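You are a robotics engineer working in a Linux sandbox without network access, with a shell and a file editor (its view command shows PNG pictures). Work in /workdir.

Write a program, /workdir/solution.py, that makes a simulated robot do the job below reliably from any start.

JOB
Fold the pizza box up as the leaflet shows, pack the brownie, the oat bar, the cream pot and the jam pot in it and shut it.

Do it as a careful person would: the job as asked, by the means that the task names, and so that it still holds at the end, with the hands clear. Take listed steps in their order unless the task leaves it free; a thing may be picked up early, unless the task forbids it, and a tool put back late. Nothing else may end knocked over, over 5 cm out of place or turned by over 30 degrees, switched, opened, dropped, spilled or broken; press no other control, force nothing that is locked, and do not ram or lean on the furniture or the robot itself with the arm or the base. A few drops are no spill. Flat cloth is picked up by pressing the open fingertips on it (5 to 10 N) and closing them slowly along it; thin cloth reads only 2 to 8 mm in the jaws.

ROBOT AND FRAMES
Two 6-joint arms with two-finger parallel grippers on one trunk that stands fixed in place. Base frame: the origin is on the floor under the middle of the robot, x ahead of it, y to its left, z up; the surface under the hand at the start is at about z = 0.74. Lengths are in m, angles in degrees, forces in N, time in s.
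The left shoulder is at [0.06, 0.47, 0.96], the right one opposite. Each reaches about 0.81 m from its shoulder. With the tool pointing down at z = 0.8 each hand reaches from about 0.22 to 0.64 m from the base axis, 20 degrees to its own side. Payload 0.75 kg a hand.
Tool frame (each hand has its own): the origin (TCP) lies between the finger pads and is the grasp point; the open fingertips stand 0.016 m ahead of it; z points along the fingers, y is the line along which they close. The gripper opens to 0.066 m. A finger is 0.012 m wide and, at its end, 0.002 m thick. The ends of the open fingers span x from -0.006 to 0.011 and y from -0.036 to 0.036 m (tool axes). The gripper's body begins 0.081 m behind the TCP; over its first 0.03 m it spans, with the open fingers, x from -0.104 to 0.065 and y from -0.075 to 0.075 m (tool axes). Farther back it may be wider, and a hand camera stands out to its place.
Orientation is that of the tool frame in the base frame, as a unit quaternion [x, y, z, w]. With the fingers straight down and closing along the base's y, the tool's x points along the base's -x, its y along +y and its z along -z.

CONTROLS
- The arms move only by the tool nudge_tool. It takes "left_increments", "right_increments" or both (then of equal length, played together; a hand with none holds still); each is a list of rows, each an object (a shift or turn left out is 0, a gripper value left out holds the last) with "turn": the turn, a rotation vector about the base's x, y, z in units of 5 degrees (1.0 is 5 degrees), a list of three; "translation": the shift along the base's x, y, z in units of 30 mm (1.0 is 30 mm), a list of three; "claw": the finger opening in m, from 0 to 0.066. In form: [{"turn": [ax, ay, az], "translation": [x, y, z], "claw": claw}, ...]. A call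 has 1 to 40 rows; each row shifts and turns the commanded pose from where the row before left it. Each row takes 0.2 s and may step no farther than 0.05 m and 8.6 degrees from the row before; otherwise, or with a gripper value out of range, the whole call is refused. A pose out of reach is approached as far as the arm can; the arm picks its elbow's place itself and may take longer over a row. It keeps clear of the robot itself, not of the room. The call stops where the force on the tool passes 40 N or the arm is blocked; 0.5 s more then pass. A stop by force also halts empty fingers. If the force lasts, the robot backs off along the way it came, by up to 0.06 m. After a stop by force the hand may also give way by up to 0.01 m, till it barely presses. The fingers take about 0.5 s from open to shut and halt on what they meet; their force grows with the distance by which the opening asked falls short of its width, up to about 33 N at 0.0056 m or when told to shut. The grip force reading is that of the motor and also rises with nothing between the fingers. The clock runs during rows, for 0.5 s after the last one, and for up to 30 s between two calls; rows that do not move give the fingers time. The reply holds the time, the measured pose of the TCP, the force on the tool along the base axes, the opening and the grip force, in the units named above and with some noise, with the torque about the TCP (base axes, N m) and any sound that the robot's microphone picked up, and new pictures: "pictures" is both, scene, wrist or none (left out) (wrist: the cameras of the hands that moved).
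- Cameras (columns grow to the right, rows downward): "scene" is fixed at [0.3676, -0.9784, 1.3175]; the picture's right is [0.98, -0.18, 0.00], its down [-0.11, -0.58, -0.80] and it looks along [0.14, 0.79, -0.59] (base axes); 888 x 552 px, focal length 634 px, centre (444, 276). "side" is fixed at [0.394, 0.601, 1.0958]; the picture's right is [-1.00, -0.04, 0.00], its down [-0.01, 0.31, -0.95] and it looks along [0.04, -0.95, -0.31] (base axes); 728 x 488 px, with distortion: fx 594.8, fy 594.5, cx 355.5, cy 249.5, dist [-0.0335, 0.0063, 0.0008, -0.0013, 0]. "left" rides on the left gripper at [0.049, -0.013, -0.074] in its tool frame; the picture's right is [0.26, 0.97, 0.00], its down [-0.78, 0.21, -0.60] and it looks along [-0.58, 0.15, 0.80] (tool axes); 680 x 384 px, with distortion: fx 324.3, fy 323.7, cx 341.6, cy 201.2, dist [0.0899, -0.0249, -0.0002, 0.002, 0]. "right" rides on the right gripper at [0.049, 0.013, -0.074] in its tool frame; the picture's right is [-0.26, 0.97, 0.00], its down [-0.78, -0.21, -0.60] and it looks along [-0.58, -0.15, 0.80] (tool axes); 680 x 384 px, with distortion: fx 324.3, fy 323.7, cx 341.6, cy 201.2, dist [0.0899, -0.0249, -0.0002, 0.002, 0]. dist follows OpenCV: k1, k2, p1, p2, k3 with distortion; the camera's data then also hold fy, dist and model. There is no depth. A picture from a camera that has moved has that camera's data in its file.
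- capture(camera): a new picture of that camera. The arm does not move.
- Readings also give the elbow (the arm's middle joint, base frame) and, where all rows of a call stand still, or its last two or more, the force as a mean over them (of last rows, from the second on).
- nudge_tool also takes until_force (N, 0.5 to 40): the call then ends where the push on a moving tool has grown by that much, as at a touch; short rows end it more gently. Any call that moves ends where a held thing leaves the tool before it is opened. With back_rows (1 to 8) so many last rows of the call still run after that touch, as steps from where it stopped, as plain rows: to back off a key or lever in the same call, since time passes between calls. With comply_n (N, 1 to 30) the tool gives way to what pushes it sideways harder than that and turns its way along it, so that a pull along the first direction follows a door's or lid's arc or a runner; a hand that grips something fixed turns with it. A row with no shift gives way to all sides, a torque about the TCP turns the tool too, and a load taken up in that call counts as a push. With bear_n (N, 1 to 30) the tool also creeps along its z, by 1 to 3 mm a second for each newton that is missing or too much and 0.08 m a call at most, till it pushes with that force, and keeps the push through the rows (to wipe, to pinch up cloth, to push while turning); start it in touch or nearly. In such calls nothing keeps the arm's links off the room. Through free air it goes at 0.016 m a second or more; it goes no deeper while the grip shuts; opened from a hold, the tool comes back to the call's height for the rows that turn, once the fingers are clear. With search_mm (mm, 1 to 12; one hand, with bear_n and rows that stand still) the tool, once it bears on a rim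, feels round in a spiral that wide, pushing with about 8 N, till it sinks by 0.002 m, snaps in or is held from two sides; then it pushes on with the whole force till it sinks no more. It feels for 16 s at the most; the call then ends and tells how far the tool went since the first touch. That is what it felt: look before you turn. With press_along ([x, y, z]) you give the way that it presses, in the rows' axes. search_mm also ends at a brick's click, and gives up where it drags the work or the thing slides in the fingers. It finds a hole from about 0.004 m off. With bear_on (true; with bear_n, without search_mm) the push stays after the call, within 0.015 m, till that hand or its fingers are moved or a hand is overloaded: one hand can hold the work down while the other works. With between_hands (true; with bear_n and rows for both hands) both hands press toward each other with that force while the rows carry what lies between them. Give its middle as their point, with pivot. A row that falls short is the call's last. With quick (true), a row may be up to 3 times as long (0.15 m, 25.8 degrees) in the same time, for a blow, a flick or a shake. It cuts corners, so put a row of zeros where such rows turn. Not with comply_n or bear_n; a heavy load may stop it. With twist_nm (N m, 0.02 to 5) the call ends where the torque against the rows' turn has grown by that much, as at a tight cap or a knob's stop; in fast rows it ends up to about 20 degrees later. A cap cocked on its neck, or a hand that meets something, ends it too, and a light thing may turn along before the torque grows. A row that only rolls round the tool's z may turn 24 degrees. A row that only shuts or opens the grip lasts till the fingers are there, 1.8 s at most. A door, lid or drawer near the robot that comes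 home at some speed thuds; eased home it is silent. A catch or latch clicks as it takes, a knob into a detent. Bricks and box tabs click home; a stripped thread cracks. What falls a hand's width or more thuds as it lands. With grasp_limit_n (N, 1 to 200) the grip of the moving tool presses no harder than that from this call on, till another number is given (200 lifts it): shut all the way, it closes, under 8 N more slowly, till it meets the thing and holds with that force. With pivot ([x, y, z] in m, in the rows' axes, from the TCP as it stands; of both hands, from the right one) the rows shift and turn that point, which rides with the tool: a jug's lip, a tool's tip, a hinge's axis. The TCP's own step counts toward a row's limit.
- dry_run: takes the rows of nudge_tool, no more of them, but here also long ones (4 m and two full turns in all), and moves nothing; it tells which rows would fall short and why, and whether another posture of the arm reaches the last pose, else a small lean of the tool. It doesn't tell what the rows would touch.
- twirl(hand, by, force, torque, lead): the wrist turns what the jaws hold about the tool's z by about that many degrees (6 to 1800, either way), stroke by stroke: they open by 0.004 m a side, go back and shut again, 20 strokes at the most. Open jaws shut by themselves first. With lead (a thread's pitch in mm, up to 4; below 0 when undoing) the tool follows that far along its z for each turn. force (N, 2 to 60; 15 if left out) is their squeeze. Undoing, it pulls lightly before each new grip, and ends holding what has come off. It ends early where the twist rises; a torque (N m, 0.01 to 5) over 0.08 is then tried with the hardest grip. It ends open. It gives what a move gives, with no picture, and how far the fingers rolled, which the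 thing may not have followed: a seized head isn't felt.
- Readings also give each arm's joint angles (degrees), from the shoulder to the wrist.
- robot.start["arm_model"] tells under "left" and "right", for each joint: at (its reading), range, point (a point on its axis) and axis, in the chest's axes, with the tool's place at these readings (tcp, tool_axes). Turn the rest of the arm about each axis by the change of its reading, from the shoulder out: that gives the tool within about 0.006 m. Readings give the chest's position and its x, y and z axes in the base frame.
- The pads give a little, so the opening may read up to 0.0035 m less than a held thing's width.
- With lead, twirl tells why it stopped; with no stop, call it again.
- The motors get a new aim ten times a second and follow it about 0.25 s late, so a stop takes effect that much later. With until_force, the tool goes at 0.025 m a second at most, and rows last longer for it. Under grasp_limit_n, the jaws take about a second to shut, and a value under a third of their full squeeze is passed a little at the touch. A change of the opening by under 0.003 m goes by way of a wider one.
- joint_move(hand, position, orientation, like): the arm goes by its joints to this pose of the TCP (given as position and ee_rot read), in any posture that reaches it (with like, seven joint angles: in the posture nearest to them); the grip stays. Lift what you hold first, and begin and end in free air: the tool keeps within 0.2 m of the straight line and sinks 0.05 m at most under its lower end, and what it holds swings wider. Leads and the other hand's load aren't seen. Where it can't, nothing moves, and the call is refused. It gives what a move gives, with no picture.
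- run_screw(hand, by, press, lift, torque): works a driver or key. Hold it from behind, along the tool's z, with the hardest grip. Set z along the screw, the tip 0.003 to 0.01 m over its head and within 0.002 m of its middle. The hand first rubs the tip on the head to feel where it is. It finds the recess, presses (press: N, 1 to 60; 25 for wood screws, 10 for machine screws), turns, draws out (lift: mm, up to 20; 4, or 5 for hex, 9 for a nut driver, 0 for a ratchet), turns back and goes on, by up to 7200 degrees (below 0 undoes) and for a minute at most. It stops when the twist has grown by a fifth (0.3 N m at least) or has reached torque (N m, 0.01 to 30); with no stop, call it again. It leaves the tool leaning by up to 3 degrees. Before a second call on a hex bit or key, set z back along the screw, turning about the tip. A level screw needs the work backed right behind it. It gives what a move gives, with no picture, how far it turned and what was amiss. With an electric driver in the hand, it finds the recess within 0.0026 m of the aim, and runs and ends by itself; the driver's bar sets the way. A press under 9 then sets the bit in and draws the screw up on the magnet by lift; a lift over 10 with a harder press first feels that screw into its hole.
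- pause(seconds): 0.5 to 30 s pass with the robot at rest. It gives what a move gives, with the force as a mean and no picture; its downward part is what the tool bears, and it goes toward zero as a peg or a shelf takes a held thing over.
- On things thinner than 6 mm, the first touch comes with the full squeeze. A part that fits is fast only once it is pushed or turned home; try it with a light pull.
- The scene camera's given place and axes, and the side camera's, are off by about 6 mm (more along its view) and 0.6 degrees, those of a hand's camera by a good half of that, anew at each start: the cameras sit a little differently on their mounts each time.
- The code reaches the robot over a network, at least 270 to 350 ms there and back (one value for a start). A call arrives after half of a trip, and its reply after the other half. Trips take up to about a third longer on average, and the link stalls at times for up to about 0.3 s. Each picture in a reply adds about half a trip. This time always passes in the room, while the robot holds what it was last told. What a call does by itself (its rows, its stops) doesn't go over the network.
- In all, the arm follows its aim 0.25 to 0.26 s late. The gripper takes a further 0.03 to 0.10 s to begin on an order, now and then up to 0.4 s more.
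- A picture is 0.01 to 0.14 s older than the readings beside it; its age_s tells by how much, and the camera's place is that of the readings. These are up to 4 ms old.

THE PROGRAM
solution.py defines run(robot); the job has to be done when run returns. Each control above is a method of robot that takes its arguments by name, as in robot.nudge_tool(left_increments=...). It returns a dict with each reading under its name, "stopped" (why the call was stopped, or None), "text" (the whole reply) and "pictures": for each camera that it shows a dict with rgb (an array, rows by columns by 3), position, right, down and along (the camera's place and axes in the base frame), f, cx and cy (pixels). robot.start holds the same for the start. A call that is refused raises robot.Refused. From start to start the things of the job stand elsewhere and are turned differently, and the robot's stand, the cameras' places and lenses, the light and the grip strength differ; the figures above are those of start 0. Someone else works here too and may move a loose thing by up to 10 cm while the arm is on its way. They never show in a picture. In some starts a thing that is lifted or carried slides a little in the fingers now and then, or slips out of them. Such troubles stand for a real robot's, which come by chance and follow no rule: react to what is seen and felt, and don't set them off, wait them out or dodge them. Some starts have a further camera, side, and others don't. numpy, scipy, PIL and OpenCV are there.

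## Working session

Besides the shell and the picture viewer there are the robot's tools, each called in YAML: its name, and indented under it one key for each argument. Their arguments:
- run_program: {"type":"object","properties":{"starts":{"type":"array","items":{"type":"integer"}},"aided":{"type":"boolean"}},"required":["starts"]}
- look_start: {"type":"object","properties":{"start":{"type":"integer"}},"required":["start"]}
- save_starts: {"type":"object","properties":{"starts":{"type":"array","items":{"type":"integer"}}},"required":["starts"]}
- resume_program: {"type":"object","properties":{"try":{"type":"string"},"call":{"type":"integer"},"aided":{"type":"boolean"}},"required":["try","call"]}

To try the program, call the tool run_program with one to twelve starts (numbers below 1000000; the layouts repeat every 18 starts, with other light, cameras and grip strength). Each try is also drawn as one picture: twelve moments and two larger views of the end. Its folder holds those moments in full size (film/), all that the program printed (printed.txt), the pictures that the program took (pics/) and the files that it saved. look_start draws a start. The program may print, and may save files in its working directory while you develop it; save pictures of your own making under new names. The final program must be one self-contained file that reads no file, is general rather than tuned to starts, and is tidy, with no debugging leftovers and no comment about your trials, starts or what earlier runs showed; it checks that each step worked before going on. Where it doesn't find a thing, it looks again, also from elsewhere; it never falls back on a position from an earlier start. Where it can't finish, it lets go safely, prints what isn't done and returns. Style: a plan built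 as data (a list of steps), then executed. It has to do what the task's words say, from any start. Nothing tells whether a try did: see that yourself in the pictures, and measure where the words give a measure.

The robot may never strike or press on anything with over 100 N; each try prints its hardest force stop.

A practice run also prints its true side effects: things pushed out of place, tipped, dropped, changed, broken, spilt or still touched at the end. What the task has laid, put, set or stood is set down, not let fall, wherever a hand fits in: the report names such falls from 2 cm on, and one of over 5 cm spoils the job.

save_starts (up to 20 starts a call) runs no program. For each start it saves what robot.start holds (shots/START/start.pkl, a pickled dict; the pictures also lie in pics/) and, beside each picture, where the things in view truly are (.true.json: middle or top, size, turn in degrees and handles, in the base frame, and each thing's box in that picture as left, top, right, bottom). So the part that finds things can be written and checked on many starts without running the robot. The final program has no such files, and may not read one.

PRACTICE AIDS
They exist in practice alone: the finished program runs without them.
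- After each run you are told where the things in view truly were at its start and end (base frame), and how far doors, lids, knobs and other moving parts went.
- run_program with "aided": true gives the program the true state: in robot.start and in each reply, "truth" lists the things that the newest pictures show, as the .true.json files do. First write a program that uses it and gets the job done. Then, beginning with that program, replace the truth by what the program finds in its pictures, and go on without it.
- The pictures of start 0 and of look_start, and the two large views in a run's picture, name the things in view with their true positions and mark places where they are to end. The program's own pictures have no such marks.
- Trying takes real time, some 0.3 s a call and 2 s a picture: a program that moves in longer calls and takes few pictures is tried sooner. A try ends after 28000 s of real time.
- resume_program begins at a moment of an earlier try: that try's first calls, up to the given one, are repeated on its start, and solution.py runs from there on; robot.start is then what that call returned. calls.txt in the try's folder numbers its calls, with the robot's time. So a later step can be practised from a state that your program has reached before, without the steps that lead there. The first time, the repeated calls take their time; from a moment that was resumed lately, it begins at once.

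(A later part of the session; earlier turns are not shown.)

```bash
cd /workdir/dev; cat src/m2_sight.py
```

```text
class Picture:
    """A camera's picture, with the lens and the place that the robot reports for it."""

    def __init__(self, camera, data, joints=None):
        self.camera, self.rgb, self.joints = camera, np.asarray(data['rgb']), joints
        self.focal = vec(data['f'], data.get('fy', data['f']))
        self.centre = vec(data['cx'], data['cy'])
        self.dist = np.array(data.get('dist', np.zeros(5)), float)
        axes = Rotation.from_matrix(np.array([data['right'], data['down'], data['along']]).T).as_matrix()
        self.reported = Pose(1000 * np.array(data['position']), axes)
        self.size = vec(*self.rgb.shape[1::-1])
        self.blue = cv2.GaussianBlur(self.rgb[:, :, 2].astype(np.float32), (0, 0), 0.7)
        self.bright = np.percentile(self.blue, 97)
        self.glow = cv2.dilate(np.max(self.rgb, 2), np.ones((7, 7)))
        self.clear = np.ones(self.blue.shape, np.uint8)
        self.gaps = None

    def project(self, points):
        """Pixels of points given in the camera's axes."""
        xy = np.clip(points[..., :2] / np.maximum(points[..., 2:], 1), -1.5, 1.5)
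        k1, k2, p1, p2, k3 = self.dist
        r = (xy * xy).sum(-1, keepdims=True)
        skew = 2 * xy * (xy @ [p2, p1])[..., None] + r * [p2, p1]
        return (xy * (1 + r * (k1 + r * (k2 + r * k3))) + skew) * self.focal + self.centre

    def rays(self, pixels):
        xy = (pixels - self.centre) / self.focal
        for _ in range(5):
            rays = np.concatenate([xy, np.ones_like(xy[..., :1])], -1)
            xy = xy + (pixels - self.project(rays * 10)) / self.focal
        return unit(np.concatenate([xy, np.ones_like(xy[..., :1])], -1))

    def shows(self, pixels):
        inside = ((pixels > 5) & (pixels < self.size - 6)).all(-1)
        u, v = np.moveaxis(np.clip(pixels, 0, self.size - 1).astype(int), -1, 0)
        return inside & (self.clear[v, u] > 0)

    def lit(self, pixels):
        """Whether there is anything bright near these pixels."""
        u, v = np.moveaxis(np.clip(pixels, 0, self.size - 1).astype(int), -1, 0)
        return self.glow[v, u] > 0.3 * self.bright

    def gap(self, pixels, normals, most):
        """How far each pixel is from a white-to-dark edge that faces the way of its normal, as a share of most."""
        if self.gaps is None:
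            level = np.log(self.blue + 0.08 * self.bright)
            gx, gy = (cv2.Sobel(level, cv2.CV_32F, *d) / 8 for d in ((1, 0), (0, 1)))
            ridge = cv2.Canny((gx * 2000).astype(np.int16), (gy * 2000).astype(np.int16), 130, 200, L2gradient=True) > 0
            ridge &= (cv2.dilate(self.blue, np.ones((5, 5))) > 0.42 * self.bright) & (self.clear > 0)
            facing = np.degrees(np.arctan2(-gy, -gx))
            self.gaps = np.array([cv2.distanceTransform(np.uint8(~(ridge & (np.abs(wrap(facing - 22.5 * k)) < 28))), cv2.DIST_L2, 3) for k in range(16)])
        k = np.round(np.degrees(np.arctan2(normals[..., 1], normals[..., 0])) / 22.5).astype(int) % 16
        u, v = np.moveaxis(np.clip(pixels + 0.5, 0, self.size - 1).astype(int), -1, 0)
        return np.where(self.shows(pixels), np.minimum(self.gaps[k, v, u] / most, 1), 0.7)

    def edges(self, pixels, normals, reach, level=None):
        """The offset along each normal to a white-to-dark edge; whether there is one; whether the spot is lit."""
        steps = np.arange(-reach - 2, reach + 2.1, 0.5)
        line = pixels[:, None] + steps[None, :, None] * normals[:, None]
        value = map_coordinates(self.blue if level is None else level, [line[..., 1], line[..., 0]], order=1, mode='nearest')
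        before, after = value[:, :-8], value[:, 8:]
        slope = value[:, 3:-5] - value[:, 5:-3]
        good = (np.minimum(after, value[:, 6:-2]) < 0.72 * before) & (before > 0.35 * self.bright)
        k = (slope * good * (1 - 0.3 * np.abs(steps[4:-4]) / reach)).argmax(1)
        rows = np.arange(len(k))
        found = good[rows, k] & (k > 0) & (k < slope.shape[1] - 1)
        k = np.clip(k, 1, slope.shape[1] - 2)
        a, b, c = (slope[rows, k + i] for i in (-1, 0, 1))
        offset = steps[k + 4] + 0.5 * np.clip(0.5 * (a - c) / np.minimum(a - 2 * b + c, -1e-6), -1, 1)
        return offset, found, value.max(1) > 0.35 * self.bright


def finger_edges():
    """Points on the outline of the open fingertips as a hand's camera sees them, in the fingertips' frame."""
    points, dark, along = [], [], []
    for s in (1, -1):
        high, low = vec(4.8, 32.7 * s, 0), vec(-4.8, 32.7 * s, 0)
        for a, b, inward in [(high, low, -Z), (low, low + vec(-4, s, -12), X), (high + vec(0.3, 1.2 * s, 0), high + vec(2.4, 7.5 * s, -12), -X)]:
            for share in np.linspace(0.2, 0.8, 6):
                points.append(a + share * (b - a))
                along.append(unit(b - a))
                dark.append(inward)
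    return np.array(points), np.array(along), np.array(dark)


FINGER_POINT, FINGER_ALONG, FINGER_DARK = finger_edges()
FINGER_HULL = np.array([(6.8, 31, 2), (-6.5, 31, 2), (6.8, 36, 2), (18, 35, -62), (-28, 35, -62), (14, 74, -62), (-28, 74, -62)])


class Sight:
    """What the pictures tell, as one Kalman filter: the box's place and fold angles, and the errors of the
    arms' readings and of the cameras' mounts. Each picture's card edges are matched with a model of the blank."""

    def __init__(self, chains):
        self.chains, self.index, spread = chains, {}, []
        parts = [('box', [150, 150, 2, 30]), ('folds', [0.01] * len(NAMES)), ('scene', [8] * 3 + [0.7] * 3), ('shake', [0.3] * 3 + [0.08] * 3)]
        for hand in chains:
            parts += [(hand, [3, 3, 5, 0.3, 0.3, 0.3]), (hand + ' foot', [4, 4, 4]),
                      (hand + ' joints', [0.8, 1, 1, 2, 2, 3.5]), (hand + ' sag', [0.001, 0.05, 0.05, 0.3, 0.3, 0.001])]
        for name, sigmas in parts:
            self.index[name] = np.arange(len(spread), len(spread) + len(sigmas))
            spread += sigmas
        self.x, self.P = np.zeros(len(spread)), np.diag(np.square(spread))
        self.x[self.index['box']] = 430, -220, 740, 180
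        for hand in chains:
            self.x[self.index[hand + ' sag']] = 0, 0.08, 0, -0.25, -0.35, 0

    def __getitem__(self, name):
        return self.x[self.index[name]]

    def fold_index(self, name):
        return self.index['folds'][NAMES.index(name)]

    @property
    def box(self):
        return Pose(self['box'][:3], turn(Z, self['box'][3]))

    @property
    def angles(self):
        return dict(zip(NAMES, self['folds']))

    def bend(self, hand, q):
        """How far the true joint angles lie from their readings."""
        return self[hand + ' joints'] + self[hand + ' sag'] * self.chains[hand].weight(q)

    def hand(self, hand, q):
        """Where the fingertips truly are at these joint readings."""
        return self.chains[hand].forward(q + self.bend(hand, q))[0] + self[hand + ' foot']

    def doubt(self, shift=0.0, spin=0.0, folds=None):
        """Allow for the box having moved, and for creases having changed by about so much: {panel: (angle, spread)}."""
        i = self.index['box']
        self.P[i, i] += np.square([shift, shift, 0, spin])
        for name, (angle, spread) in (folds or {}).items():
            i = self.fold_index(name)
            self.P[i, :] = self.P[:, i] = 0
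            self.x[i], self.P[i, i] = angle, spread ** 2

    def mount(self, picture):
        """A hand camera's pose in the fingertips' frame."""
        given = self.chains[picture.camera].forward(picture.joints)[0].inv() @ picture.reported
        return given @ Pose(self[picture.camera][:3], turn(self[picture.camera][3:], 1))

    def eye(self, picture):
        if picture.joints is None:
            pose = picture.reported @ Pose(self['scene'][:3], turn(self['scene'][3:], 1))
        else:
            pose = self.hand(picture.camera, picture.joints) @ self.mount(picture)
        return pose @ Pose(self['shake'][:3], turn(self['shake'][3:], 1))

    def mask_fingers(self, picture):
        if picture.joints is not None:
            for s in (1, -1):
                pixels = picture.project(self.mount(picture).inv()(FINGER_HULL * [1, s, 1]))
                cv2.fillConvexPoly(picture.clear, cv2.convexHull(pixels.astype(np.int32)), 0)

    def outline(self, picture, among=None):
        """The model's white-to-dark edges in a picture: their numbers, places in the box frame, pixels, normals and brightness."""
        poses, eye = folded(self.angles), self.box.inv() @ self.eye(picture)
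        n = np.arange(len(EDGE_PANEL)) if among is None else np.flatnonzero(among[EDGE_PANEL])
        R, p = (np.array([getattr(poses[name], part) for name in NAMES])[EDGE_PANEL[n]] for part in 'Rp')
        points = np.einsum('nij,nj->ni', R, EDGE_POINT[n]) + p
        local = eye.inv()(points)
        pixels = picture.project(local)
        run = picture.project(eye.inv()(points + np.einsum('nij,nj->ni', R, EDGE_ALONG[n]))) - pixels
        keep = picture.shows(pixels) & (local[:, 2] > 20) & (np.linalg.norm(run, axis=1) > 0.25 * picture.focal[0] / local[:, 2])
        n, points, pixels, normals = n[keep], points[keep], pixels[keep], unit(run[keep])[:, ::-1] * [1, -1]
        probes = pixels[:, None] + vec(-1.7, -0.5, 0.5, 1.7)[:, None] * normals[:, None]
        bright, depth = (a.reshape(-1, 4) for a in cast(poses, eye.p, picture.rays(probes.reshape(-1, 2)) @ eye.R.T))
        white = bright > 0
        own = np.abs(depth[:, 1:3].min(1) - np.linalg.norm(points - eye.p, axis=1)) < 5
        keep = own & (white[:, 0] == white[:, 1]) & (white[:, 1] != white[:, 2]) & (white[:, 2] == white[:, 3])
        return n[keep], points[keep], pixels[keep], (normals * np.where(white[:, :1], 1, -1))[keep], bright[keep].max(1)

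    def slopes(self, picture, n, points):
        """How the pixels of these model points move with each entry of the state."""
        box, eye, poses = self.box, self.eye(picture), folded(self.angles)
        world, degree = box(points), np.radians(1)
        moves = np.zeros((len(points), len(self.x), 3))
        i = self.index['box']
        moves[:, i[:3]] = np.eye(3)
        moves[:, i[3]] = degree * np.cross(Z, world - box.p)
        for k, name in enumerate(NAMES[1:], 1):
            hinge = box @ poses[name]
            moves[:, self.fold_index(name)] = degree * OWNERS[EDGE_PANEL[n], k, None] * np.cross(hinge.R @ PANELS[name].axis, world - hinge(PANELS[name].crease))
        if picture.joints is not None:
            hand = picture.camera
            _, axes, joints = self.chains[hand].forward(picture.joints + self.bend(hand, picture.joints))
            moves[:, self.index[hand + ' foot']] = -np.eye(3)
            moves[:, self.index[hand + ' joints']] = -degree * np.cross(axes, world[:, None] - joints)
            moves[:, self.index[hand + ' sag']] = moves[:, self.index[hand + ' joints']] * self.chains[hand].weight(picture.joints)[:, None]
        return self.lens_slopes(picture, eye.inv()(world), moves @ eye.R, (picture.camera, 'shake'))

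    def lens_slopes(self, picture, local, moves, mounts):
        for name in mounts:
            moves[:, self.index[name][:3]] = -np.eye(3)
            moves[:, self.index[name][3:]] = -np.radians(1) * np.cross(np.eye(3), local[:, None])
        lens = np.stack([picture.project(local + 0.5 * d) - picture.project(local - 0.5 * d) for d in np.eye(3)], 1)
        return moves @ lens

    def correct(self, prior, slopes, offsets, weights):
        """One step of the iterated update; returns the covariance that goes with it."""
        info = np.linalg.inv(self.P) + slopes.T @ (weights[:, None] * slopes)
        self.x = prior + np.linalg.solve(info, slopes.T @ (weights * (offsets + slopes @ (self.x - prior))))
        return np.linalg.inv(info)

    def see_fingers(self, picture):
        """Place a hand's camera on its hand by where it shows the open fingertips."""
        prior, level = self.x.copy(), cv2.GaussianBlur(np.float32(picture.rgb.max(2)), (0, 0), 0.7)
        for reach in (20, 12, 6, 3, 2):
            back = self.mount(picture).inv()
            pixels = picture.project(back(FINGER_POINT))
            normals = unit(picture.project(back(FINGER_POINT + FINGER_ALONG)) - pixels)[:, ::-1] * [1, -1]
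            normals *= np.sign(((picture.project(back(FINGER_POINT + FINGER_DARK)) - pixels) * normals).sum(1))[:, None]
            offsets, found, _ = picture.edges(pixels, normals, reach, level)
            slopes = self.lens_slopes(picture, back(FINGER_POINT), np.zeros((len(pixels), len(self.x), 3)), (picture.camera,))
            after = self.correct(prior, np.einsum('ndk,nk->nd', slopes, normals), offsets, 0.3 * found / (1 + (3 * offsets / reach) ** 2))
        if found.mean() < 0.75 or np.median(np.abs(offsets)) > 0.8:
            self.x = prior
            return False
        self.P = after
        return True

    def search(self, picture, prior, among):
        """Move the state to where the model's edges lie best on the picture's, within what is in doubt."""
        n, points, pixels, normals, _ = self.outline(picture, among)
        if len(n) < 12:
            return
        some = np.linspace(0, len(n) - 1, min(len(n), 160)).astype(int)
        pixels, normals, root = pixels[some], normals[some], np.linalg.cholesky(self.P)
        slopes = np.einsum('ndk,de->nke', self.slopes(picture, n[some], points[some]), root)
        _, strength, modes = np.linalg.svd(slopes.reshape(-1, len(root)), full_matrices=False)
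        strength /= np.sqrt(len(some))
        modes = modes[strength > 1]
        if not len(modes):
            return
        slopes, random = slopes @ modes.T, np.random.default_rng(len(n))
        here = modes @ np.linalg.solve(root, self.x - prior)
        best = np.zeros((1, len(modes)))
        for spread in np.geomspace(1.3 * strength[0], 1, 7):
            trials = best[random.integers(len(best), size=900)] + random.normal(size=(900, len(modes))) * np.minimum(1, spread / strength[:len(modes)])
            trials = np.vstack([best, trials])
            cost = picture.gap(pixels + np.einsum('nke,te->tnk', slopes, trials), normals, 3 + 0.6 * spread).mean(1)
            best = trials[np.argsort(cost + 0.004 * ((trials + here) ** 2).sum(1))[:20]]
        self.x = self.x + root @ modes.T @ best[0]

    def update(self, picture, among=None, least=0.5):
        """Take in a picture. False, with nothing changed, if the model does not fit it."""
        i = self.index['shake']
        self.P[i, :] = self.P[:, i] = 0
        self.x[i], self.P[i, i] = 0, np.square([0.3] * 3 + [0.08] * 3)
        prior, self.shown = self.x.copy(), 0
        self.mask_fingers(picture)
        self.search(picture, prior, among)
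        for reach in (8, 5, 3, 2.5, 2.5):
            n, points, pixels, normals, bright = self.outline(picture, among)
            if len(n) < 12:
                self.x = prior
                return False
            offsets, found, lit = picture.edges(pixels, normals, reach)
            slopes = np.einsum('ndk,nk->nd', self.slopes(picture, n, points), normals)
            after = self.correct(prior, slopes, offsets, 0.2 * found / (1 + (3 * offsets / reach) ** 2))
        near = found & (np.abs(offsets) < 1.5)
        self.shown = bright @ lit
        self.match = bright @ near / max(self.shown, 1), near.sum()
        if bright @ near < max(12, least * self.shown):
            self.x = prior
            return False
        self.P = after
        return True

    def find_box(self, picture, span, spin, among=None):
        """Look for the box, folded as it is, anywhere within span and spin of where it was thought to be."""
        _, points, pixels, normals, _ = self.outline(picture, among)
        some = np.linspace(0, len(points) - 1, 100).astype(int)
        back, origin, places = self.eye(picture).inv(), self['box'], []
        shifts = np.mgrid[-span:span + 1:10, -span:span + 1:10, 0:1].reshape(3, -1).T + origin[:3]
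        for change in np.arange(-spin, spin + 1, 3):
            trial = picture.project(back(shifts[:, None] + points[some] @ turn(Z, origin[3] + change).T))
            cost = picture.gap(trial, normals[some] @ turn(Z, change)[:2, :2], 12).mean(1)
            places.append((cost.min(), *shifts[cost.argmin()], origin[3] + change))
        x, P, i = self.x, self.P, self.index['box'][[0, 1, 3]]
        for _, *place in sorted(places)[:4]:
            self.x, self.P = x.copy(), P.copy()
            self.x[self.index['box']] = place
            self.P[i, :] = self.P[:, i] = 0
            self.P[i, i] = np.square([12, 12, 3])
            if self.update(picture, among):
                return True
        self.x, self.P = x, P
        return False

    def scan(self, pictures, name, low, high, among):
        """Try a crease at all angles in a range; keep the one that the pictures bear out best."""
        i, angles, scores = self.fold_index(name), np.arange(low, high + 1, 2.0), []
        for self.x[i] in angles:
            score = 0
            for picture in pictures:
                n, _, pixels, normals, _ = self.outline(picture, among)
                near = picture.joints is not None
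                lit = picture.lit(pixels)
                score += (1 if near else 0.5) * (lit * (0.6 - picture.gap(pixels, normals, 7 if near else 3))).sum()
            scores.append(score)
        self.doubt(folds={name: (angles[np.argmax(scores)], 2.5)})
        self.scores = angles, np.array(scores)
        return max(scores)

    @staticmethod
    def moved(ranges):
        """For each panel, which of these creases move it."""
        return OWNERS[:, [name in ranges for name in NAMES]]

    def observe(self, pictures, ranges, shift):
        """Take in pictures after the box may have slid by about shift, and creases may have moved within ranges.
        False if one of them shows enough of the box's place and does not fit."""
        names, moved = [name for name in NAMES if name in ranges], self.moved(ranges)
        self.doubt(shift, shift / 4, {name: (np.clip(self.angles[name], *ranges[name]), 0.01) for name in names})
        found = [(self.update(picture, ~moved.any(1), 0.38 if names else 0.45), self.shown > 60) for picture in pictures]
        if not any(fits for fits, _ in found) or found[0] == (False, True):
            return False
        for k, name in enumerate(names):
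            self.scan(pictures, name, *ranges[name], moved[:, k] & ~moved[:, k + 1:].any(1))
        return not names or any([self.update(picture, least=0.45) for picture in pictures])
```

```bash
cd /workdir/dev; cat src/m3_arm.py src/m4_job.py
```

```text
FRICTION = vec(0.15, 0.75, 0.4, 0.1, 0.15, 0.15)
STIFFNESS = vec(2.2, 4.4, 4, 1.35, 2.5, 0.18)


def down(azimuth):
    """Fingers straight down, with the camera's side toward this azimuth."""
    return turn(Z, azimuth) @ np.diag([1.0, -1, -1])


class Arm:
    """Moves one hand's fingertips to true poses in the base frame, allowing for the joints' errors, friction and give."""

    def __init__(self, job, name):
        self.job, self.name, self.chain = job, name, job.sight.chains[name]
        self.slack = np.zeros(6)
        self.claw = 1000 * self.reading('gripper_width')
        self.anchor()

    def reading(self, name):
        return np.array(self.job.reply[f'{self.name}_{name}'])

    @property
    def q(self):
        tool = Pose(1000 * self.reading('position'), Rotation.from_quat(self.reading('ee_rot')).as_matrix())
        return self.chain.inverse(tool @ Pose(TIP), self.reading('joint angles')[Chain.JOINTS])[0]

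    @property
    def pose(self):
        return self.job.sight.hand(self.name, self.q)

    @property
    def width(self):
        return 1000 * float(self.reading('gripper_width'))

    def anchor(self):
        """Reckon the next move from where the hand has come to rest."""
        self.q_goal, self.goal, self.load = self.q, self.pose, np.zeros(6)
        self.aim = self.chain.forward(self.q_goal + FRICTION * self.slack)[0]

    def solve(self, pose, q=None):
        """The joint readings at which the fingertips have this pose, and how far they miss it."""
        sight, miss = self.job.sight, 0
        if q is None:
            way = pose.p - 200 * pose.R[:, 2] - self.chain.points[0]
            mirror = np.sign(self.chain.axes[0, 2])
            q = vec(mirror * np.degrees(np.arctan2(way[1], way[0])), 25, 80, 0, 70, 0)
            q[5] = mirror * rotvec(self.chain.forward(q)[0].R.T @ pose.R)[2]
        for _ in range(2):
            bend = sight.bend(self.name, q)
            q, miss = self.chain.inverse(pose + -sight[self.name + ' foot'], q + bend)
            q = q - bend
        return q, miss

    def reaches(self, pose):
        """Whether the pose is in easy reach."""
        q, miss = self.solve(pose)
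        return miss < 1 and q[2] > 36

    def easier(self, path):
        """Which of two ways round, 1 or -1, the wrist takes a path with less strain."""
        return min((1, -1), key=lambda side: max(abs(q[5]) + 100 * miss for q, miss in map(self.solve, path(side))))

    def facing(self, target, R, distance):
        """A pose in reach from which the hand's camera has a point in view."""
        s = 1 if self.name == 'right' else -1
        pose = Pose(target - R @ (distance * vec(-0.58, -0.15 * s, 0.8) + vec(46, 13 * s, -90)), R)
        for _ in range(15):
            if not self.reaches(pose):
                pose += 20 * unit((self.chain.points[0] - pose.p) * [1, 1, 0])
        return pose

    def rows_to(self, q, claw):
        """The rows that take the command on to these joint readings."""
        self.slack = np.clip(self.slack + (q - self.q_goal) / 0.12, -1, 1)
        if self.load[2] < -10:
            self.slack[1] = max(self.slack[1], 0.2)
        pose, axes, points = self.chain.forward(q)
        give = (np.cross(axes, pose.p - points) @ self.load[:3] + axes @ self.load[3:]) / 1000 / STIFFNESS
        aim = self.chain.forward(q + FRICTION * self.slack + give)[0]
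        shift, spin = aim(-TIP) - self.aim(-TIP), rotvec(aim.R @ self.aim.R.T)
        count = int(max(np.linalg.norm(shift) / 49, np.linalg.norm(spin) / 8.5)) + 1
        self.q_goal, self.aim = q, aim
        row = {'translation': (shift / count / 30).tolist(), 'turn': (spin / count / 5).tolist(), 'claw': float(np.clip(claw, 0, OPEN)) / 1000}
        return [row] * count

    def send(self, rows, free, **options):
        for first in range(0, len(rows), 40):
            reply = self.job.call('nudge_tool', **{self.name + '_increments': rows[first:first + 40]}, **options)
            if reply['stopped']:
                self.slack = np.zeros(6)
                break
        if free or reply['stopped']:
            self.anchor()
        return reply

    def move(self, *path, claw=None, step=30, spin=7, free=True, push=None, wait=0, **options):
        """Go straight from pose to pose; claw may list one opening for each. push is the force and the torque
        (N mm, about the fingertips) to put on what the fingers touch; in touch it lasts till another is given."""
        rows, stops, start = [], [], self.load
        end = push if push is not None else np.zeros(6) if free else start
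        for pose, self.claw in zip(path, np.broadcast_to(self.claw if claw is None else claw, len(path))):
            count = int(max(np.linalg.norm(pose.p - self.goal.p) / step, np.linalg.norm(rotvec(pose.R @ self.goal.R.T)) / spin)) + 1
            stops += [(self.goal.toward(pose, i / count), self.claw) for i in range(1, count + 1)]
            self.goal = pose
        stops += stops[-1:] * wait
        for i, (pose, opening) in enumerate(stops, 1):
            q, miss = self.solve(pose, self.q_goal)
            if miss > 6:
                raise Trouble(f'the {self.name} hand cannot reach {pose.p.round()}')
            self.load = start + (end - start) * min(1, i / min(3, len(stops)))
            rows += self.rows_to(q, opening)
        return self.send(rows, free, **options)

    def travel(self, pose, claw=None, height=850):
        """Go to a pose by the joints, through free air, with the fingertips at that height or higher on the way."""
        self.claw = self.claw if claw is None else claw
        q, miss = self.solve(pose)
        if miss > 2:
            raise Trouble(f'the {self.name} hand cannot reach {pose.p.round()}')
        stops = [self.solve(self.goal + max(0, height - self.goal.p[2]) * Z, self.q_goal)[0], self.solve(pose + max(0, height - pose.p[2]) * Z, q)[0], q]
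        rows, self.goal, self.load = [], pose, np.zeros(6)
        for stop in stops:
            start = self.q_goal
            count = int(np.max(np.abs(stop - start) / [5, 5, 5, 7, 7, 7.5]) + 0.9)
            for i in range(1, count + 1):
                rows += self.rows_to(start + (stop - start) * i / count, self.claw)
        return self.send(rows or self.rows_to(q, self.claw), True)

    def settle(self, pose, within=1.2, tries=3, **options):
        """Correct what the soft joints have left of a move."""
        for _ in range(tries):
            now = self.pose
            if np.linalg.norm(now.p - pose.p) < within and np.linalg.norm(rotvec(now.R @ pose.R.T)) < 0.6 * within:
                break
            self.move(pose, wait=1, **options)


class Cell:
    """The robot, its arms and what it has seen."""

    def __init__(self, robot):
        self.robot, self.reply = robot, robot.start
        chest = Pose(1000 * np.array(self.reply['chest position']), np.array(self.reply['chest axes']).T)
        self.sight = Sight({hand: Chain(self.reply['arm_model'][hand], chest) for hand in ('right', 'left')})
        self.right, self.left = Arm(self, 'right'), Arm(self, 'left')

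    def call(self, control, **arguments):
        reply = getattr(self.robot, control)(**arguments)
        self.reply = {**self.reply, **reply}
        return reply

    def picture(self, camera):
        data = self.call('capture', camera=camera)['pictures'][camera]
        return Picture(camera, data, None if camera == 'scene' else getattr(self, camera).q)


class Job(Cell):
    """The robot at work on the box."""
    edge = station = None

    def look(self, ranges=None, shift=6):
        """See where the box lies, and how the creases named stand within their ranges."""
        sight, ranges = self.sight, ranges or {}
        for attempt in range(3):
            scene = self.picture('scene')
            pictures = [scene, self.picture('right')]
            if sight.observe(pictures, ranges, shift):
                return
            if sight.find_box(scene, 130, 36, ~sight.moved(ranges).any(1)) and sight.observe(pictures, ranges, 3):
                return
            self.right.travel(sight.box @ Pose([40, 120 * attempt, 230], down(0)), claw=OPEN)
        raise Trouble('the box cannot be made out')

    def hover(self, place, claw=OPEN):
        """Bring the right hand to a pose that goes with the box, and look; again if the box has been moved meanwhile."""
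        for _ in range(3):
            pose = place()
            if np.linalg.norm(self.right.goal.p - pose.p) < 25 and np.linalg.norm(rotvec(self.right.goal.R @ pose.R.T)) < 8:
                return
            self.right.travel(pose, claw=claw)
            self.look(shift=2)
        raise Trouble('the box does not stay in its place')


VIEWS = {'right': [((0, 40), 0, (0, 0), 280), ((0, -80), 70, (0, 20), 200), ((0, 200), -70, (20, 0), 210), ((0, 130), 20, (0, -35), 200)],
         'left': [((0, -60), -70, (0, 0), 360), ((0, -100), -120, (20, 0), 280), ((0, -100), -10, (25, 0), 260), ((0, -80), -60, (20, 15), 290)]}


def table_edge(sight, picture):
    """How far ahead the table's near edge lies: where its wood begins, to the right of the robot's middle."""
    xs, ys = np.meshgrid(np.arange(120, 420, 4), np.arange(-600, 100, 10))
    pixels = picture.project(sight.eye(picture).inv()(np.dstack([xs, ys, np.full(xs.shape, sight.box.p[2])])))
    u, v = np.moveaxis(np.clip(pixels, 0, picture.size - 1).astype(int), -1, 0)
    red, _, blue = np.moveaxis(cv2.blur(picture.rgb, (3, 3))[v, u].astype(float), -1, 0)
    wood = picture.shows(pixels) & (red > 1.45 * blue + 10) & (red > 0.3 * picture.bright)
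    share = wood.mean(0)
    return xs[0, np.argmax(share > 0.35 * share.max())]


def survey(job):
    """Find the blank, and learn the right arm's errors from pictures of it taken in several postures."""
    sight, arm = job.sight, job.right
    job.left.travel(Pose([300, 330, 1000], down(180)))
    for spot in ([330, -420, 1020], [300, -150, 1050], [350, -600, 1000]):
        arm.travel(Pose(spot, down(180)))
        scene = job.picture('scene')
        if sight.find_box(scene, 190, 54):
            break
    else:
        raise Trouble('the blank is not to be seen')
    job.edge = table_edge(sight, scene)
    calibrate(job, job.right)


def calibrate(job, arm):
    """Learn an arm's errors from pictures of the blank taken in several postures."""
    sight = job.sight
    for target, azimuth, lean, distance in VIEWS[arm.name]:
        arm.travel(arm.facing(sight.box([*target, 0]), sight.box.R @ turn([*lean, 0], 1) @ down(azimuth), distance))
        picture = job.picture(arm.name)
        sight.see_fingers(picture)
        if not sight.update(picture):
            job.look(shift=20)
```

```bash
cd /workdir/dev; cat src/m5_fold.py
```

```text
FRONT = 'front wall', 'wall top', 'inner wall'
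SIDES = 'right side', 'left side'
# For each flap: its length from the crease, where along the crease the hand takes it, and how far the hand may lean.
FLAPS = {'right side': (43.3, 0, 42), 'left side': (43.3, 0, 42), 'wall top': (47.7, 0, 42), 'front wall': (44.6, 0, 42),
         'right lid wing': (35.8, 236, 39), 'left lid wing': (35.8, -236, 39), 'lid flap': (33.4, 0, 39)}


def wrench(force, lever, torque=0):
    return np.r_[force, np.cross(lever, force) + torque]


def in_steps(openings):
    """These openings, ending at the last one, with no change of under 3 mm."""
    steps = [openings[-1]]
    for opening in openings[-2::-1]:
        steps.append(opening if opening - steps[-1] > 3.2 else steps[-1])
    return steps[::-1]


class Section:
    """A cut across a crease, for the right hand to work in: u runs outward from the crease, v up from the table.
    The inner fingertip is the pin that holds the card down; the hand's lean is toward it."""

    def __init__(self, job, name):
        self.job, self.arm, self.name = job, job.right, name
        self.length, self.along, self.most = FLAPS[name]
        self.side = self.arm.easier(self.trial)

    def trial(self, side):
        self.side = side
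        return [self.pose((-10, 4), lean, 50) for lean in (0, self.most)]

    @property
    def frame(self):
        panel = PANELS[self.name]
        R = np.array([panel.out, np.cross(Z, panel.out), Z]).T
        return self.job.sight.box @ Pose(panel.crease * [1, 1, 0] + self.along * R[:, 1], R)

    def pose(self, pin, lean, opening):
        R = turn(-Y, lean)
        return self.frame @ Pose(vec(pin[0], 0, pin[1]) + R[:, 0] * opening / 2, R @ down(90 * self.side))

    def astride(self, angle, radius):
        """The pose with the fingers either side of the flap, reaching to that radius."""
        R = turn(-Y, angle - 90)
        return self.frame @ Pose(2.5 * Z + R[:, 2] * radius, R @ down(90 * self.side))

    def push(self, pose, at, press, inward=0, moment=0):
        frame = self.frame
        return wrench(frame.R @ vec(-inward, 0, -press), frame([at[0], 0, at[1]]) - pose.p, -moment * frame.R[:, 1])

    def tips(self):
        """Where the inner and the outer fingertip are."""
        now = self.frame.inv() @ self.arm.pose
        half = now.R[:, 1] * np.sign(now.R[0, 1]) * self.arm.width / 2
        return (now.p - half)[::2], (now.p + half)[::2]

    def outer_face(self, angle, radius):
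        c, s = np.cos(np.radians(angle)), np.sin(np.radians(angle))
        return np.multiply.outer(radius, [c, s]) + CARD / 2 * vec(s, 1 - c)

    def opening(self, angle, inside, lean):
        """The opening at which the outer finger touches the flap."""
        c, s = np.cos(np.radians(lean)), np.sin(np.radians(lean))
        points = self.outer_face(angle, np.linspace(0, self.length, 60)) - [-inside, CARD]
        depth = points @ [-s, c]
        return (points @ [c, s] - 0.087 * depth)[depth >= min(0, depth.max())].max()

    def descend(self, pose, wide=0):
        out = wide * self.frame.R[:, 0]
        self.arm.move(pose + 62 * Z + out, pose + 30 * Z + out, pose + 13 * Z, step=15)
        self.arm.settle(pose + 6 * Z, tries=2)
        self.arm.move(pose + 0.5 * Z, step=4, free=False)

    def bear(self, pin, lean, opening, press, inward=0, at=None, **options):
        pose = self.pose(pin, lean, opening)
        return self.arm.move(pose, push=self.push(pose, at or pin, press, inward), free=False, **options)


def prise(cut, inside):
    """Get the outer fingertip below the edge of a flap that lies flat: lift the edge a little by friction, let go,
    and use the gap that the crease leaves. Returns the pin's place and the lean with both fingertips down."""
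    arm, pin = cut.arm, (-inside, CARD)
    cut.descend(cut.pose((-inside, 5), -4.3, OPEN))
    cut.bear((-inside, 5), -4.3, OPEN, 16, at=(OPEN - inside, 0), wait=2)
    table = cut.tips()[1][1]
    cut.bear(pin, -0.7, OPEN, 22, wait=1)
    card = cut.tips()[0][1]
    pin, opening = (-inside, card), inside + cut.length - 2.5
    level = -np.degrees((card - table) / opening)
    cut.bear(pin, level, OPEN, 24, wait=2)
    cut.bear(pin, level, opening, 24, claw=opening - 14, wait=5, grasp_limit_n=8)
    opening = arm.width
    wide = min(OPEN, opening + 4)
    cut.bear(pin, level + 3.2 * cut.length / opening, opening, 24)
    cut.bear(pin, level + 3.2 * cut.length / opening, wide, 24, claw=wide, wait=2)
    cut.bear(pin, level, wide, 24, wait=1)
    return pin, level, opening


def bite(cut, inside, start, end):
    """Fold a flap from one angle to another with one hand: the pin holds the card, the outer finger takes
    the flap's edge, and the hand leans and shuts so as to follow it."""
    job, arm = cut.job, cut.arm
    most = min(cut.most, np.degrees(np.arcsin(min(1, 23 / inside))))
    press, inward = (24, 5) if start < 45 else (21, 3)
    if start < 3.5 and cut.name != 'front wall':
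        pin, level, opening = prise(cut, inside)
    else:
        pin, level, opening = (-inside, 3.4), -2 if start < 12 else -0.5, cut.opening(start, inside, 0) - 1
        cut.descend(cut.pose(pin, level, OPEN), 9 if start < 12 and cut.name == 'front wall' else 0)
        cut.bear(pin, level, OPEN, press, wait=2)
    if start < 25:
        cut.bear(pin, level, opening, press, inward, claw=opening - 13, wait=3, grasp_limit_n=11)
        if start < 12 and cut.name != 'front wall':
            inside = arm.width + 2 - cut.length
    angles = np.linspace(start, end, int((end - start) / 5) + 2)[1:]
    rising = np.minimum(most, level + 0.96 * cut.length / (cut.length + min(inside, 18)) * (angles - start))
    flat = [np.degrees(np.arctan2(*(cut.outer_face(angle, cut.length - 11) - pin)[::-1])) for angle in angles]
    leans = np.where(angles > 135, np.minimum(rising, flat), rising)
    openings = np.array([cut.opening(angle, inside, lean) - 1 for angle, lean in zip(angles, leans)])
    short = np.maximum(np.interp(rising, [8, 25], [7, 0.5 if start >= 12 else 7]), np.interp(angles, [90, 115, 150, 165], [0, 2.5, 2.5, 0]))
    claws = np.array(in_steps([arm.claw, *(openings - short)])[1:])
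    for part, grip in ((rising <= 10, 10), ((rising > 10) & (rising <= 24), 7), ((rising > 24) & (rising < most), 4), (rising >= most, 7)):
        if part.any():
            path, lean = [cut.pose(pin, *stage) for stage in zip(leans[part], openings[part])], leans[part][-1]
            reply = arm.move(*path, claw=claws[part], push=cut.push(path[-1], pin, press, inward, 100 + 3 * lean), free=False, grasp_limit_n=grip, wait=2 * part[-1])
            if reply['stopped']:
                break
    else:
        job.call('pause', seconds=8 if end > 100 else 2)
    if lean < most and end > 135:
        lean = most
        arm.move(cut.pose(pin, lean, arm.width), push=cut.push(arm.goal, pin, press), free=False, spin=4)
    wide = min(OPEN, max(arm.width + 12, cut.opening(0.62 * (end - 13.5), inside, lean) + 8))
    openings = np.linspace(arm.width, wide, max(2, int((wide - arm.width) / 5)) + 1)[1:]
    path = [arm.goal] * 3 + [cut.pose(pin, lean, opening) for opening in openings]
    arm.move(*path, claw=[arm.claw] * 3 + [*openings], push=cut.push(arm.goal, pin, 13), free=False, grasp_limit_n=5)
    arm.move(arm.goal, arm.goal + 3 * Z, arm.goal + 45 * turn(-cut.frame.R[:, 1], lean / 2) @ Z, cut.pose((-25, 85), 0, OPEN), claw=[wide] * 3 + [OPEN], grasp_limit_n=200)


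def fold(job, name, least, most):
    """Fold a flap, over to most at the farthest, till it stays at least so far up by itself."""
    for _ in range(8):
        if job.sight.angles[name] >= least:
            return
        keep_station(job)
        cut = Section(job, name)
        job.hover(lambda: cut.pose((-25, 85), 0, OPEN))
        start = max(0, job.sight.angles[name])
        u, v = cut.outer_face(start, cut.length)
        inside = 4.5 if name == 'front wall' and start < 12 else min(22 if start < 12 else 46, 60.5 - u + 0.087 * v)
        rolled = start + 42 * (1 + min(inside, 18) / cut.length) + 4
        bite(cut, inside, start, min(most, rolled if rolled < 80 else 130 if inside < 30 else 180))
        ranges = {name: (-2, 110)}
        if 'side' in name:
            ranges.update({ear: (-34, 4) for ear in NAMES if PANELS[ear].parent == name})
        if name == 'wall top':
            job.sight.doubt(folds={'inner wall': (7 * (start > 12), 3)})
        if name == 'front wall':
            ranges.update({side: (68, 94) for side in SIDES})
        job.look(ranges, 10)
    raise Trouble(f'the {name} does not stay up')


def swing_ear(job, name, start, end):
    """Turn an ear about its upright crease: the pin stands where the ear is to go, and the outer finger brings it there."""
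    sight, arm = job.sight, job.right
    inward, back = -X * (1 if 'right' in name else -1), Y * (1 if 'front' in name else -1)
    hinge = -86.5 * inward - 88 * back
    top = hinge - 40 * np.cos(np.radians(sight.angles[PANELS[name].parent])) * inward

    def way(angle):
        return np.sin(np.radians(angle)) * inward - np.cos(np.radians(angle)) * back

    tilt, radius, beyond = (30, 42, 7) if end > 135 else (0, 36, 10)
    pin = hinge + radius * way(end + beyond) + (4 + tilt / 15) * Z
    angles, grips = np.linspace(start, end, 15), []
    for angle in angles:
        face = way(angle - 90)
        touch = top + (hinge - top) * min(1, max(0, (angle - 70) / 67)) + (radius - 6 + 6 * max(0, angle) / end) * way(angle) + 1.5 * face + pin * Z
        touch = touch + face * (12 - tilt / 5) * abs(np.cross(unit(touch - pin), face)[2]) * min(1, (end - angle) / 30)
        span = np.linalg.norm(touch - pin)
        grips.append((unit(touch - pin), np.clip(span - 3.5 * min(1, span / 20), 3, OPEN)))
    ways, claws = [grip[0] for grip in grips], np.array(in_steps([grip[1] for grip in grips]))
    first = unit(ways[0] + 0.25 * (claws[0] > 50 and not tilt) * way(start - 90))

    def pose(line, opening, side):
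        R = turn(np.cross(line, Z), 4) @ turn(line, tilt * np.cross(back, inward)[2])
        return sight.box @ Pose(pin + R @ line * opening / 2, R @ down(np.degrees(np.arctan2(line[1], line[0])) + 90 * side))

    def press(at):
        return wrench(-12 * Z, sight.box(pin) - at.p)

    side = arm.easier(lambda s: [pose(ways[i], claws[i], s) for i in (0, 7, 14)])
    job.hover(lambda: pose(first, OPEN, side) + 75 * Z)
    landing = pose(first, OPEN, side)
    arm.move(landing + 60 * Z, landing + 13 * Z, step=15)
    arm.settle(landing + 6 * Z, tries=2)
    arm.move(landing + 0.5 * Z, step=4, free=False)
    arm.move(landing, wait=2, push=press(landing), free=False)
    path = [pose(line, opening, side) for line, opening in zip(ways, claws)]
    arm.move(*path, claw=claws, push=press(path[-1]), free=False, wait=1, spin=5)
    job.call('pause', seconds=6 if end > 100 else 1)
    last = max(1, np.sum(angles < 0.62 * end - 12) - 1)
    arm.move(*path[last:-1][::-1], claw=claws[last:-1][::-1], push=press(path[last]), free=False, wait=1)
    arm.move(arm.goal + 3 * Z, push=np.zeros(6), free=False)
    arm.move(arm.goal + 65 * Z, arm.goal + 75 * Z, claw=[arm.claw, OPEN], step=15)


def fold_ear(job, name, least, most):
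    """Turn an ear in, over to most at the farthest, till it stays at least so far in by itself."""
    wall = PANELS[name].parent
    for _ in range(5):
        start = job.sight.angles[name]
        if start >= least:
            return
        keep_station(job)
        end = 78 if start < 12 else 130 if start < 62 else most
        swing_ear(job, name, min(start, -22) if start < 12 else start - 6, end)
        job.look({wall: job.sight.angles[wall] + vec(-14, 6), name: (start - 6, 0.62 * end + 10)})
    raise Trouble(f'the {name} does not stay in')


def set_station(job, x, y, yaw):
    """Choose where the box is to lie for the next creases to be in good reach; x counts from the table's edge."""
    job.station = vec(max(job.edge + x, 400), y, yaw)


def keep_station(job):
    """Slide the box by its right side to its station, if it has strayed."""
    sight, arm = job.sight, job.right
    if job.station is None:
        return
    target = Pose([*job.station[:2], sight.box.p[2]], turn(Z, job.station[2]))
    for _ in range(4):
        if np.linalg.norm(target.p[:2] - sight.box.p[:2]) < 28 and abs(wrap(sight['box'][3] - job.station[2])) < 8:
            return
        cut = Section(job, 'right side')
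        job.hover(lambda: cut.astride(90, 95))
        hold = cut.astride(sight.angles['right side'], 25)
        arm.move(hold + 40 * Z, hold, claw=30, step=10)
        arm.settle(hold)
        arm.move(arm.goal, claw=0, wait=3, free=False)
        arm.move(target @ sight.box.inv() @ hold, step=8, spin=3, free=False, wait=2)
        arm.move(arm.goal, claw=30, wait=3, free=False)
        sight.x[sight.index['box'][[0, 1, 3]]] = job.station
        arm.move(arm.goal + 40 * Z, cut.astride(90, 95), claw=[30, OPEN])
        job.look({'right side': sight.angles['right side'] + vec(-8, 8)}, 12)
    raise Trouble('the box does not slide along')


def straighten(job, name):
    """Set a side wall upright again after its ears have pushed it out."""
    sight, arm = job.sight, job.right
    if sight.angles[name] >= 85:
        return
    cut = Section(job, name)
    job.hover(lambda: cut.astride(90, 95))
    hold = cut.astride(sight.angles[name], 25)
    arm.move(hold + 40 * Z, hold, claw=30, step=10)
    arm.move(arm.goal, claw=0, wait=3, free=False)
    arm.move(cut.astride(96, 24), spin=3, free=False, wait=3)
    arm.move(cut.astride(89, 25), cut.astride(89, 25), claw=[0, 30], spin=3, wait=3, free=False)
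    arm.move(arm.goal + 40 * Z, cut.astride(90, 95), claw=[30, OPEN])
    job.look({name: (74, 96)})



def polar(angle):
    return vec(np.cos(np.radians(angle)), np.sin(np.radians(angle)))


def on_hook(wall, top, inner, radius):
    """A point on the inner wall's outer face, in the front wall's section."""
    return vec(0, CARD / 2) + 43.1 * polar(wall) + 7 * polar(wall + top) + radius * polar(wall + top + inner) + CARD / 2 * polar(wall + top + inner - 90)


def roll_in(job):
    """Bring the inner wall over the ears and down with one finger, while the other stands behind the front wall;
    pinch the two walls together and press the tabs home."""
    arm, cut, opening = job.right, Section(job, 'front wall'), 54
    wall, top, inner = (job.sight.angles[name] for name in FRONT)

    def behind(angles, clear=0):
        way = sum(angles)
        lean = np.interp(way, [150, 190], [30, 0])
        return cut.pose(on_hook(*angles, 40.7) - 9 * polar(max(way, 150)) + 2 * polar(lean) + clear * polar(60), lean, opening)

    start = wall, top, inner
    job.hover(lambda: behind(start, 30), claw=opening)
    arm.move(behind(start, 30), behind(start, 8), step=12, claw=opening)
    arm.settle(behind(start, 4))
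    for angles in [(wall + 1, top + 12, 9), (62, top + 16, 10), (70, top + 21, 11), (80, 77, 13), (88, 82, 15), (93, 80, 16)]:
        arm.move(behind(angles), step=4, wait=1)
    for inner, gap in [(22, 8), (35, 3), (47, 1), (59, 0.5)]:
        tip = on_hook(90, 96, inner, 34) - [2, 0]
        opening = gap - 0.5 - tip[0]
        for _ in range(3):
            if not arm.move(cut.pose(tip, 0, opening), claw=opening, step=3, wait=1)['stopped'] and cut.tips()[0][1] < tip[1] + 2.5:
                break
    for opening in (16, 12, 8):
        for _ in range(3):
            if not arm.move(cut.pose((1.5 - opening, 12), 0, opening), claw=opening - 2, wait=2, free=False)['stopped']:
                break
    clicks = 0
    for press, lean in ((14, 0), (24, 0), (28, 0), (24, 8)):
        clicks += cut.bear((-7.4, 10), lean, 8.5, press, wait=3)['text'].count('click')
        if clicks >= 2:
            break
    cut.bear((-7.4, 10), 0, 8.5, 0, wait=3)
    arm.move(arm.goal, claw=20 if clicks else 56, wait=3, free=False)
    arm.move(arm.goal + 60 * Z, cut.pose((-25, 85), 0, OPEN), claw=[arm.claw, OPEN], step=12)
    job.sight.doubt(folds={'front wall': (89.5, 0.5), 'wall top': (81, 1), 'inner wall': (99, 1), 'right front ear': (89.5, 0.5), 'left front ear': (89.5, 0.5)})
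    job.look({side: (84, 94) for side in SIDES})
```

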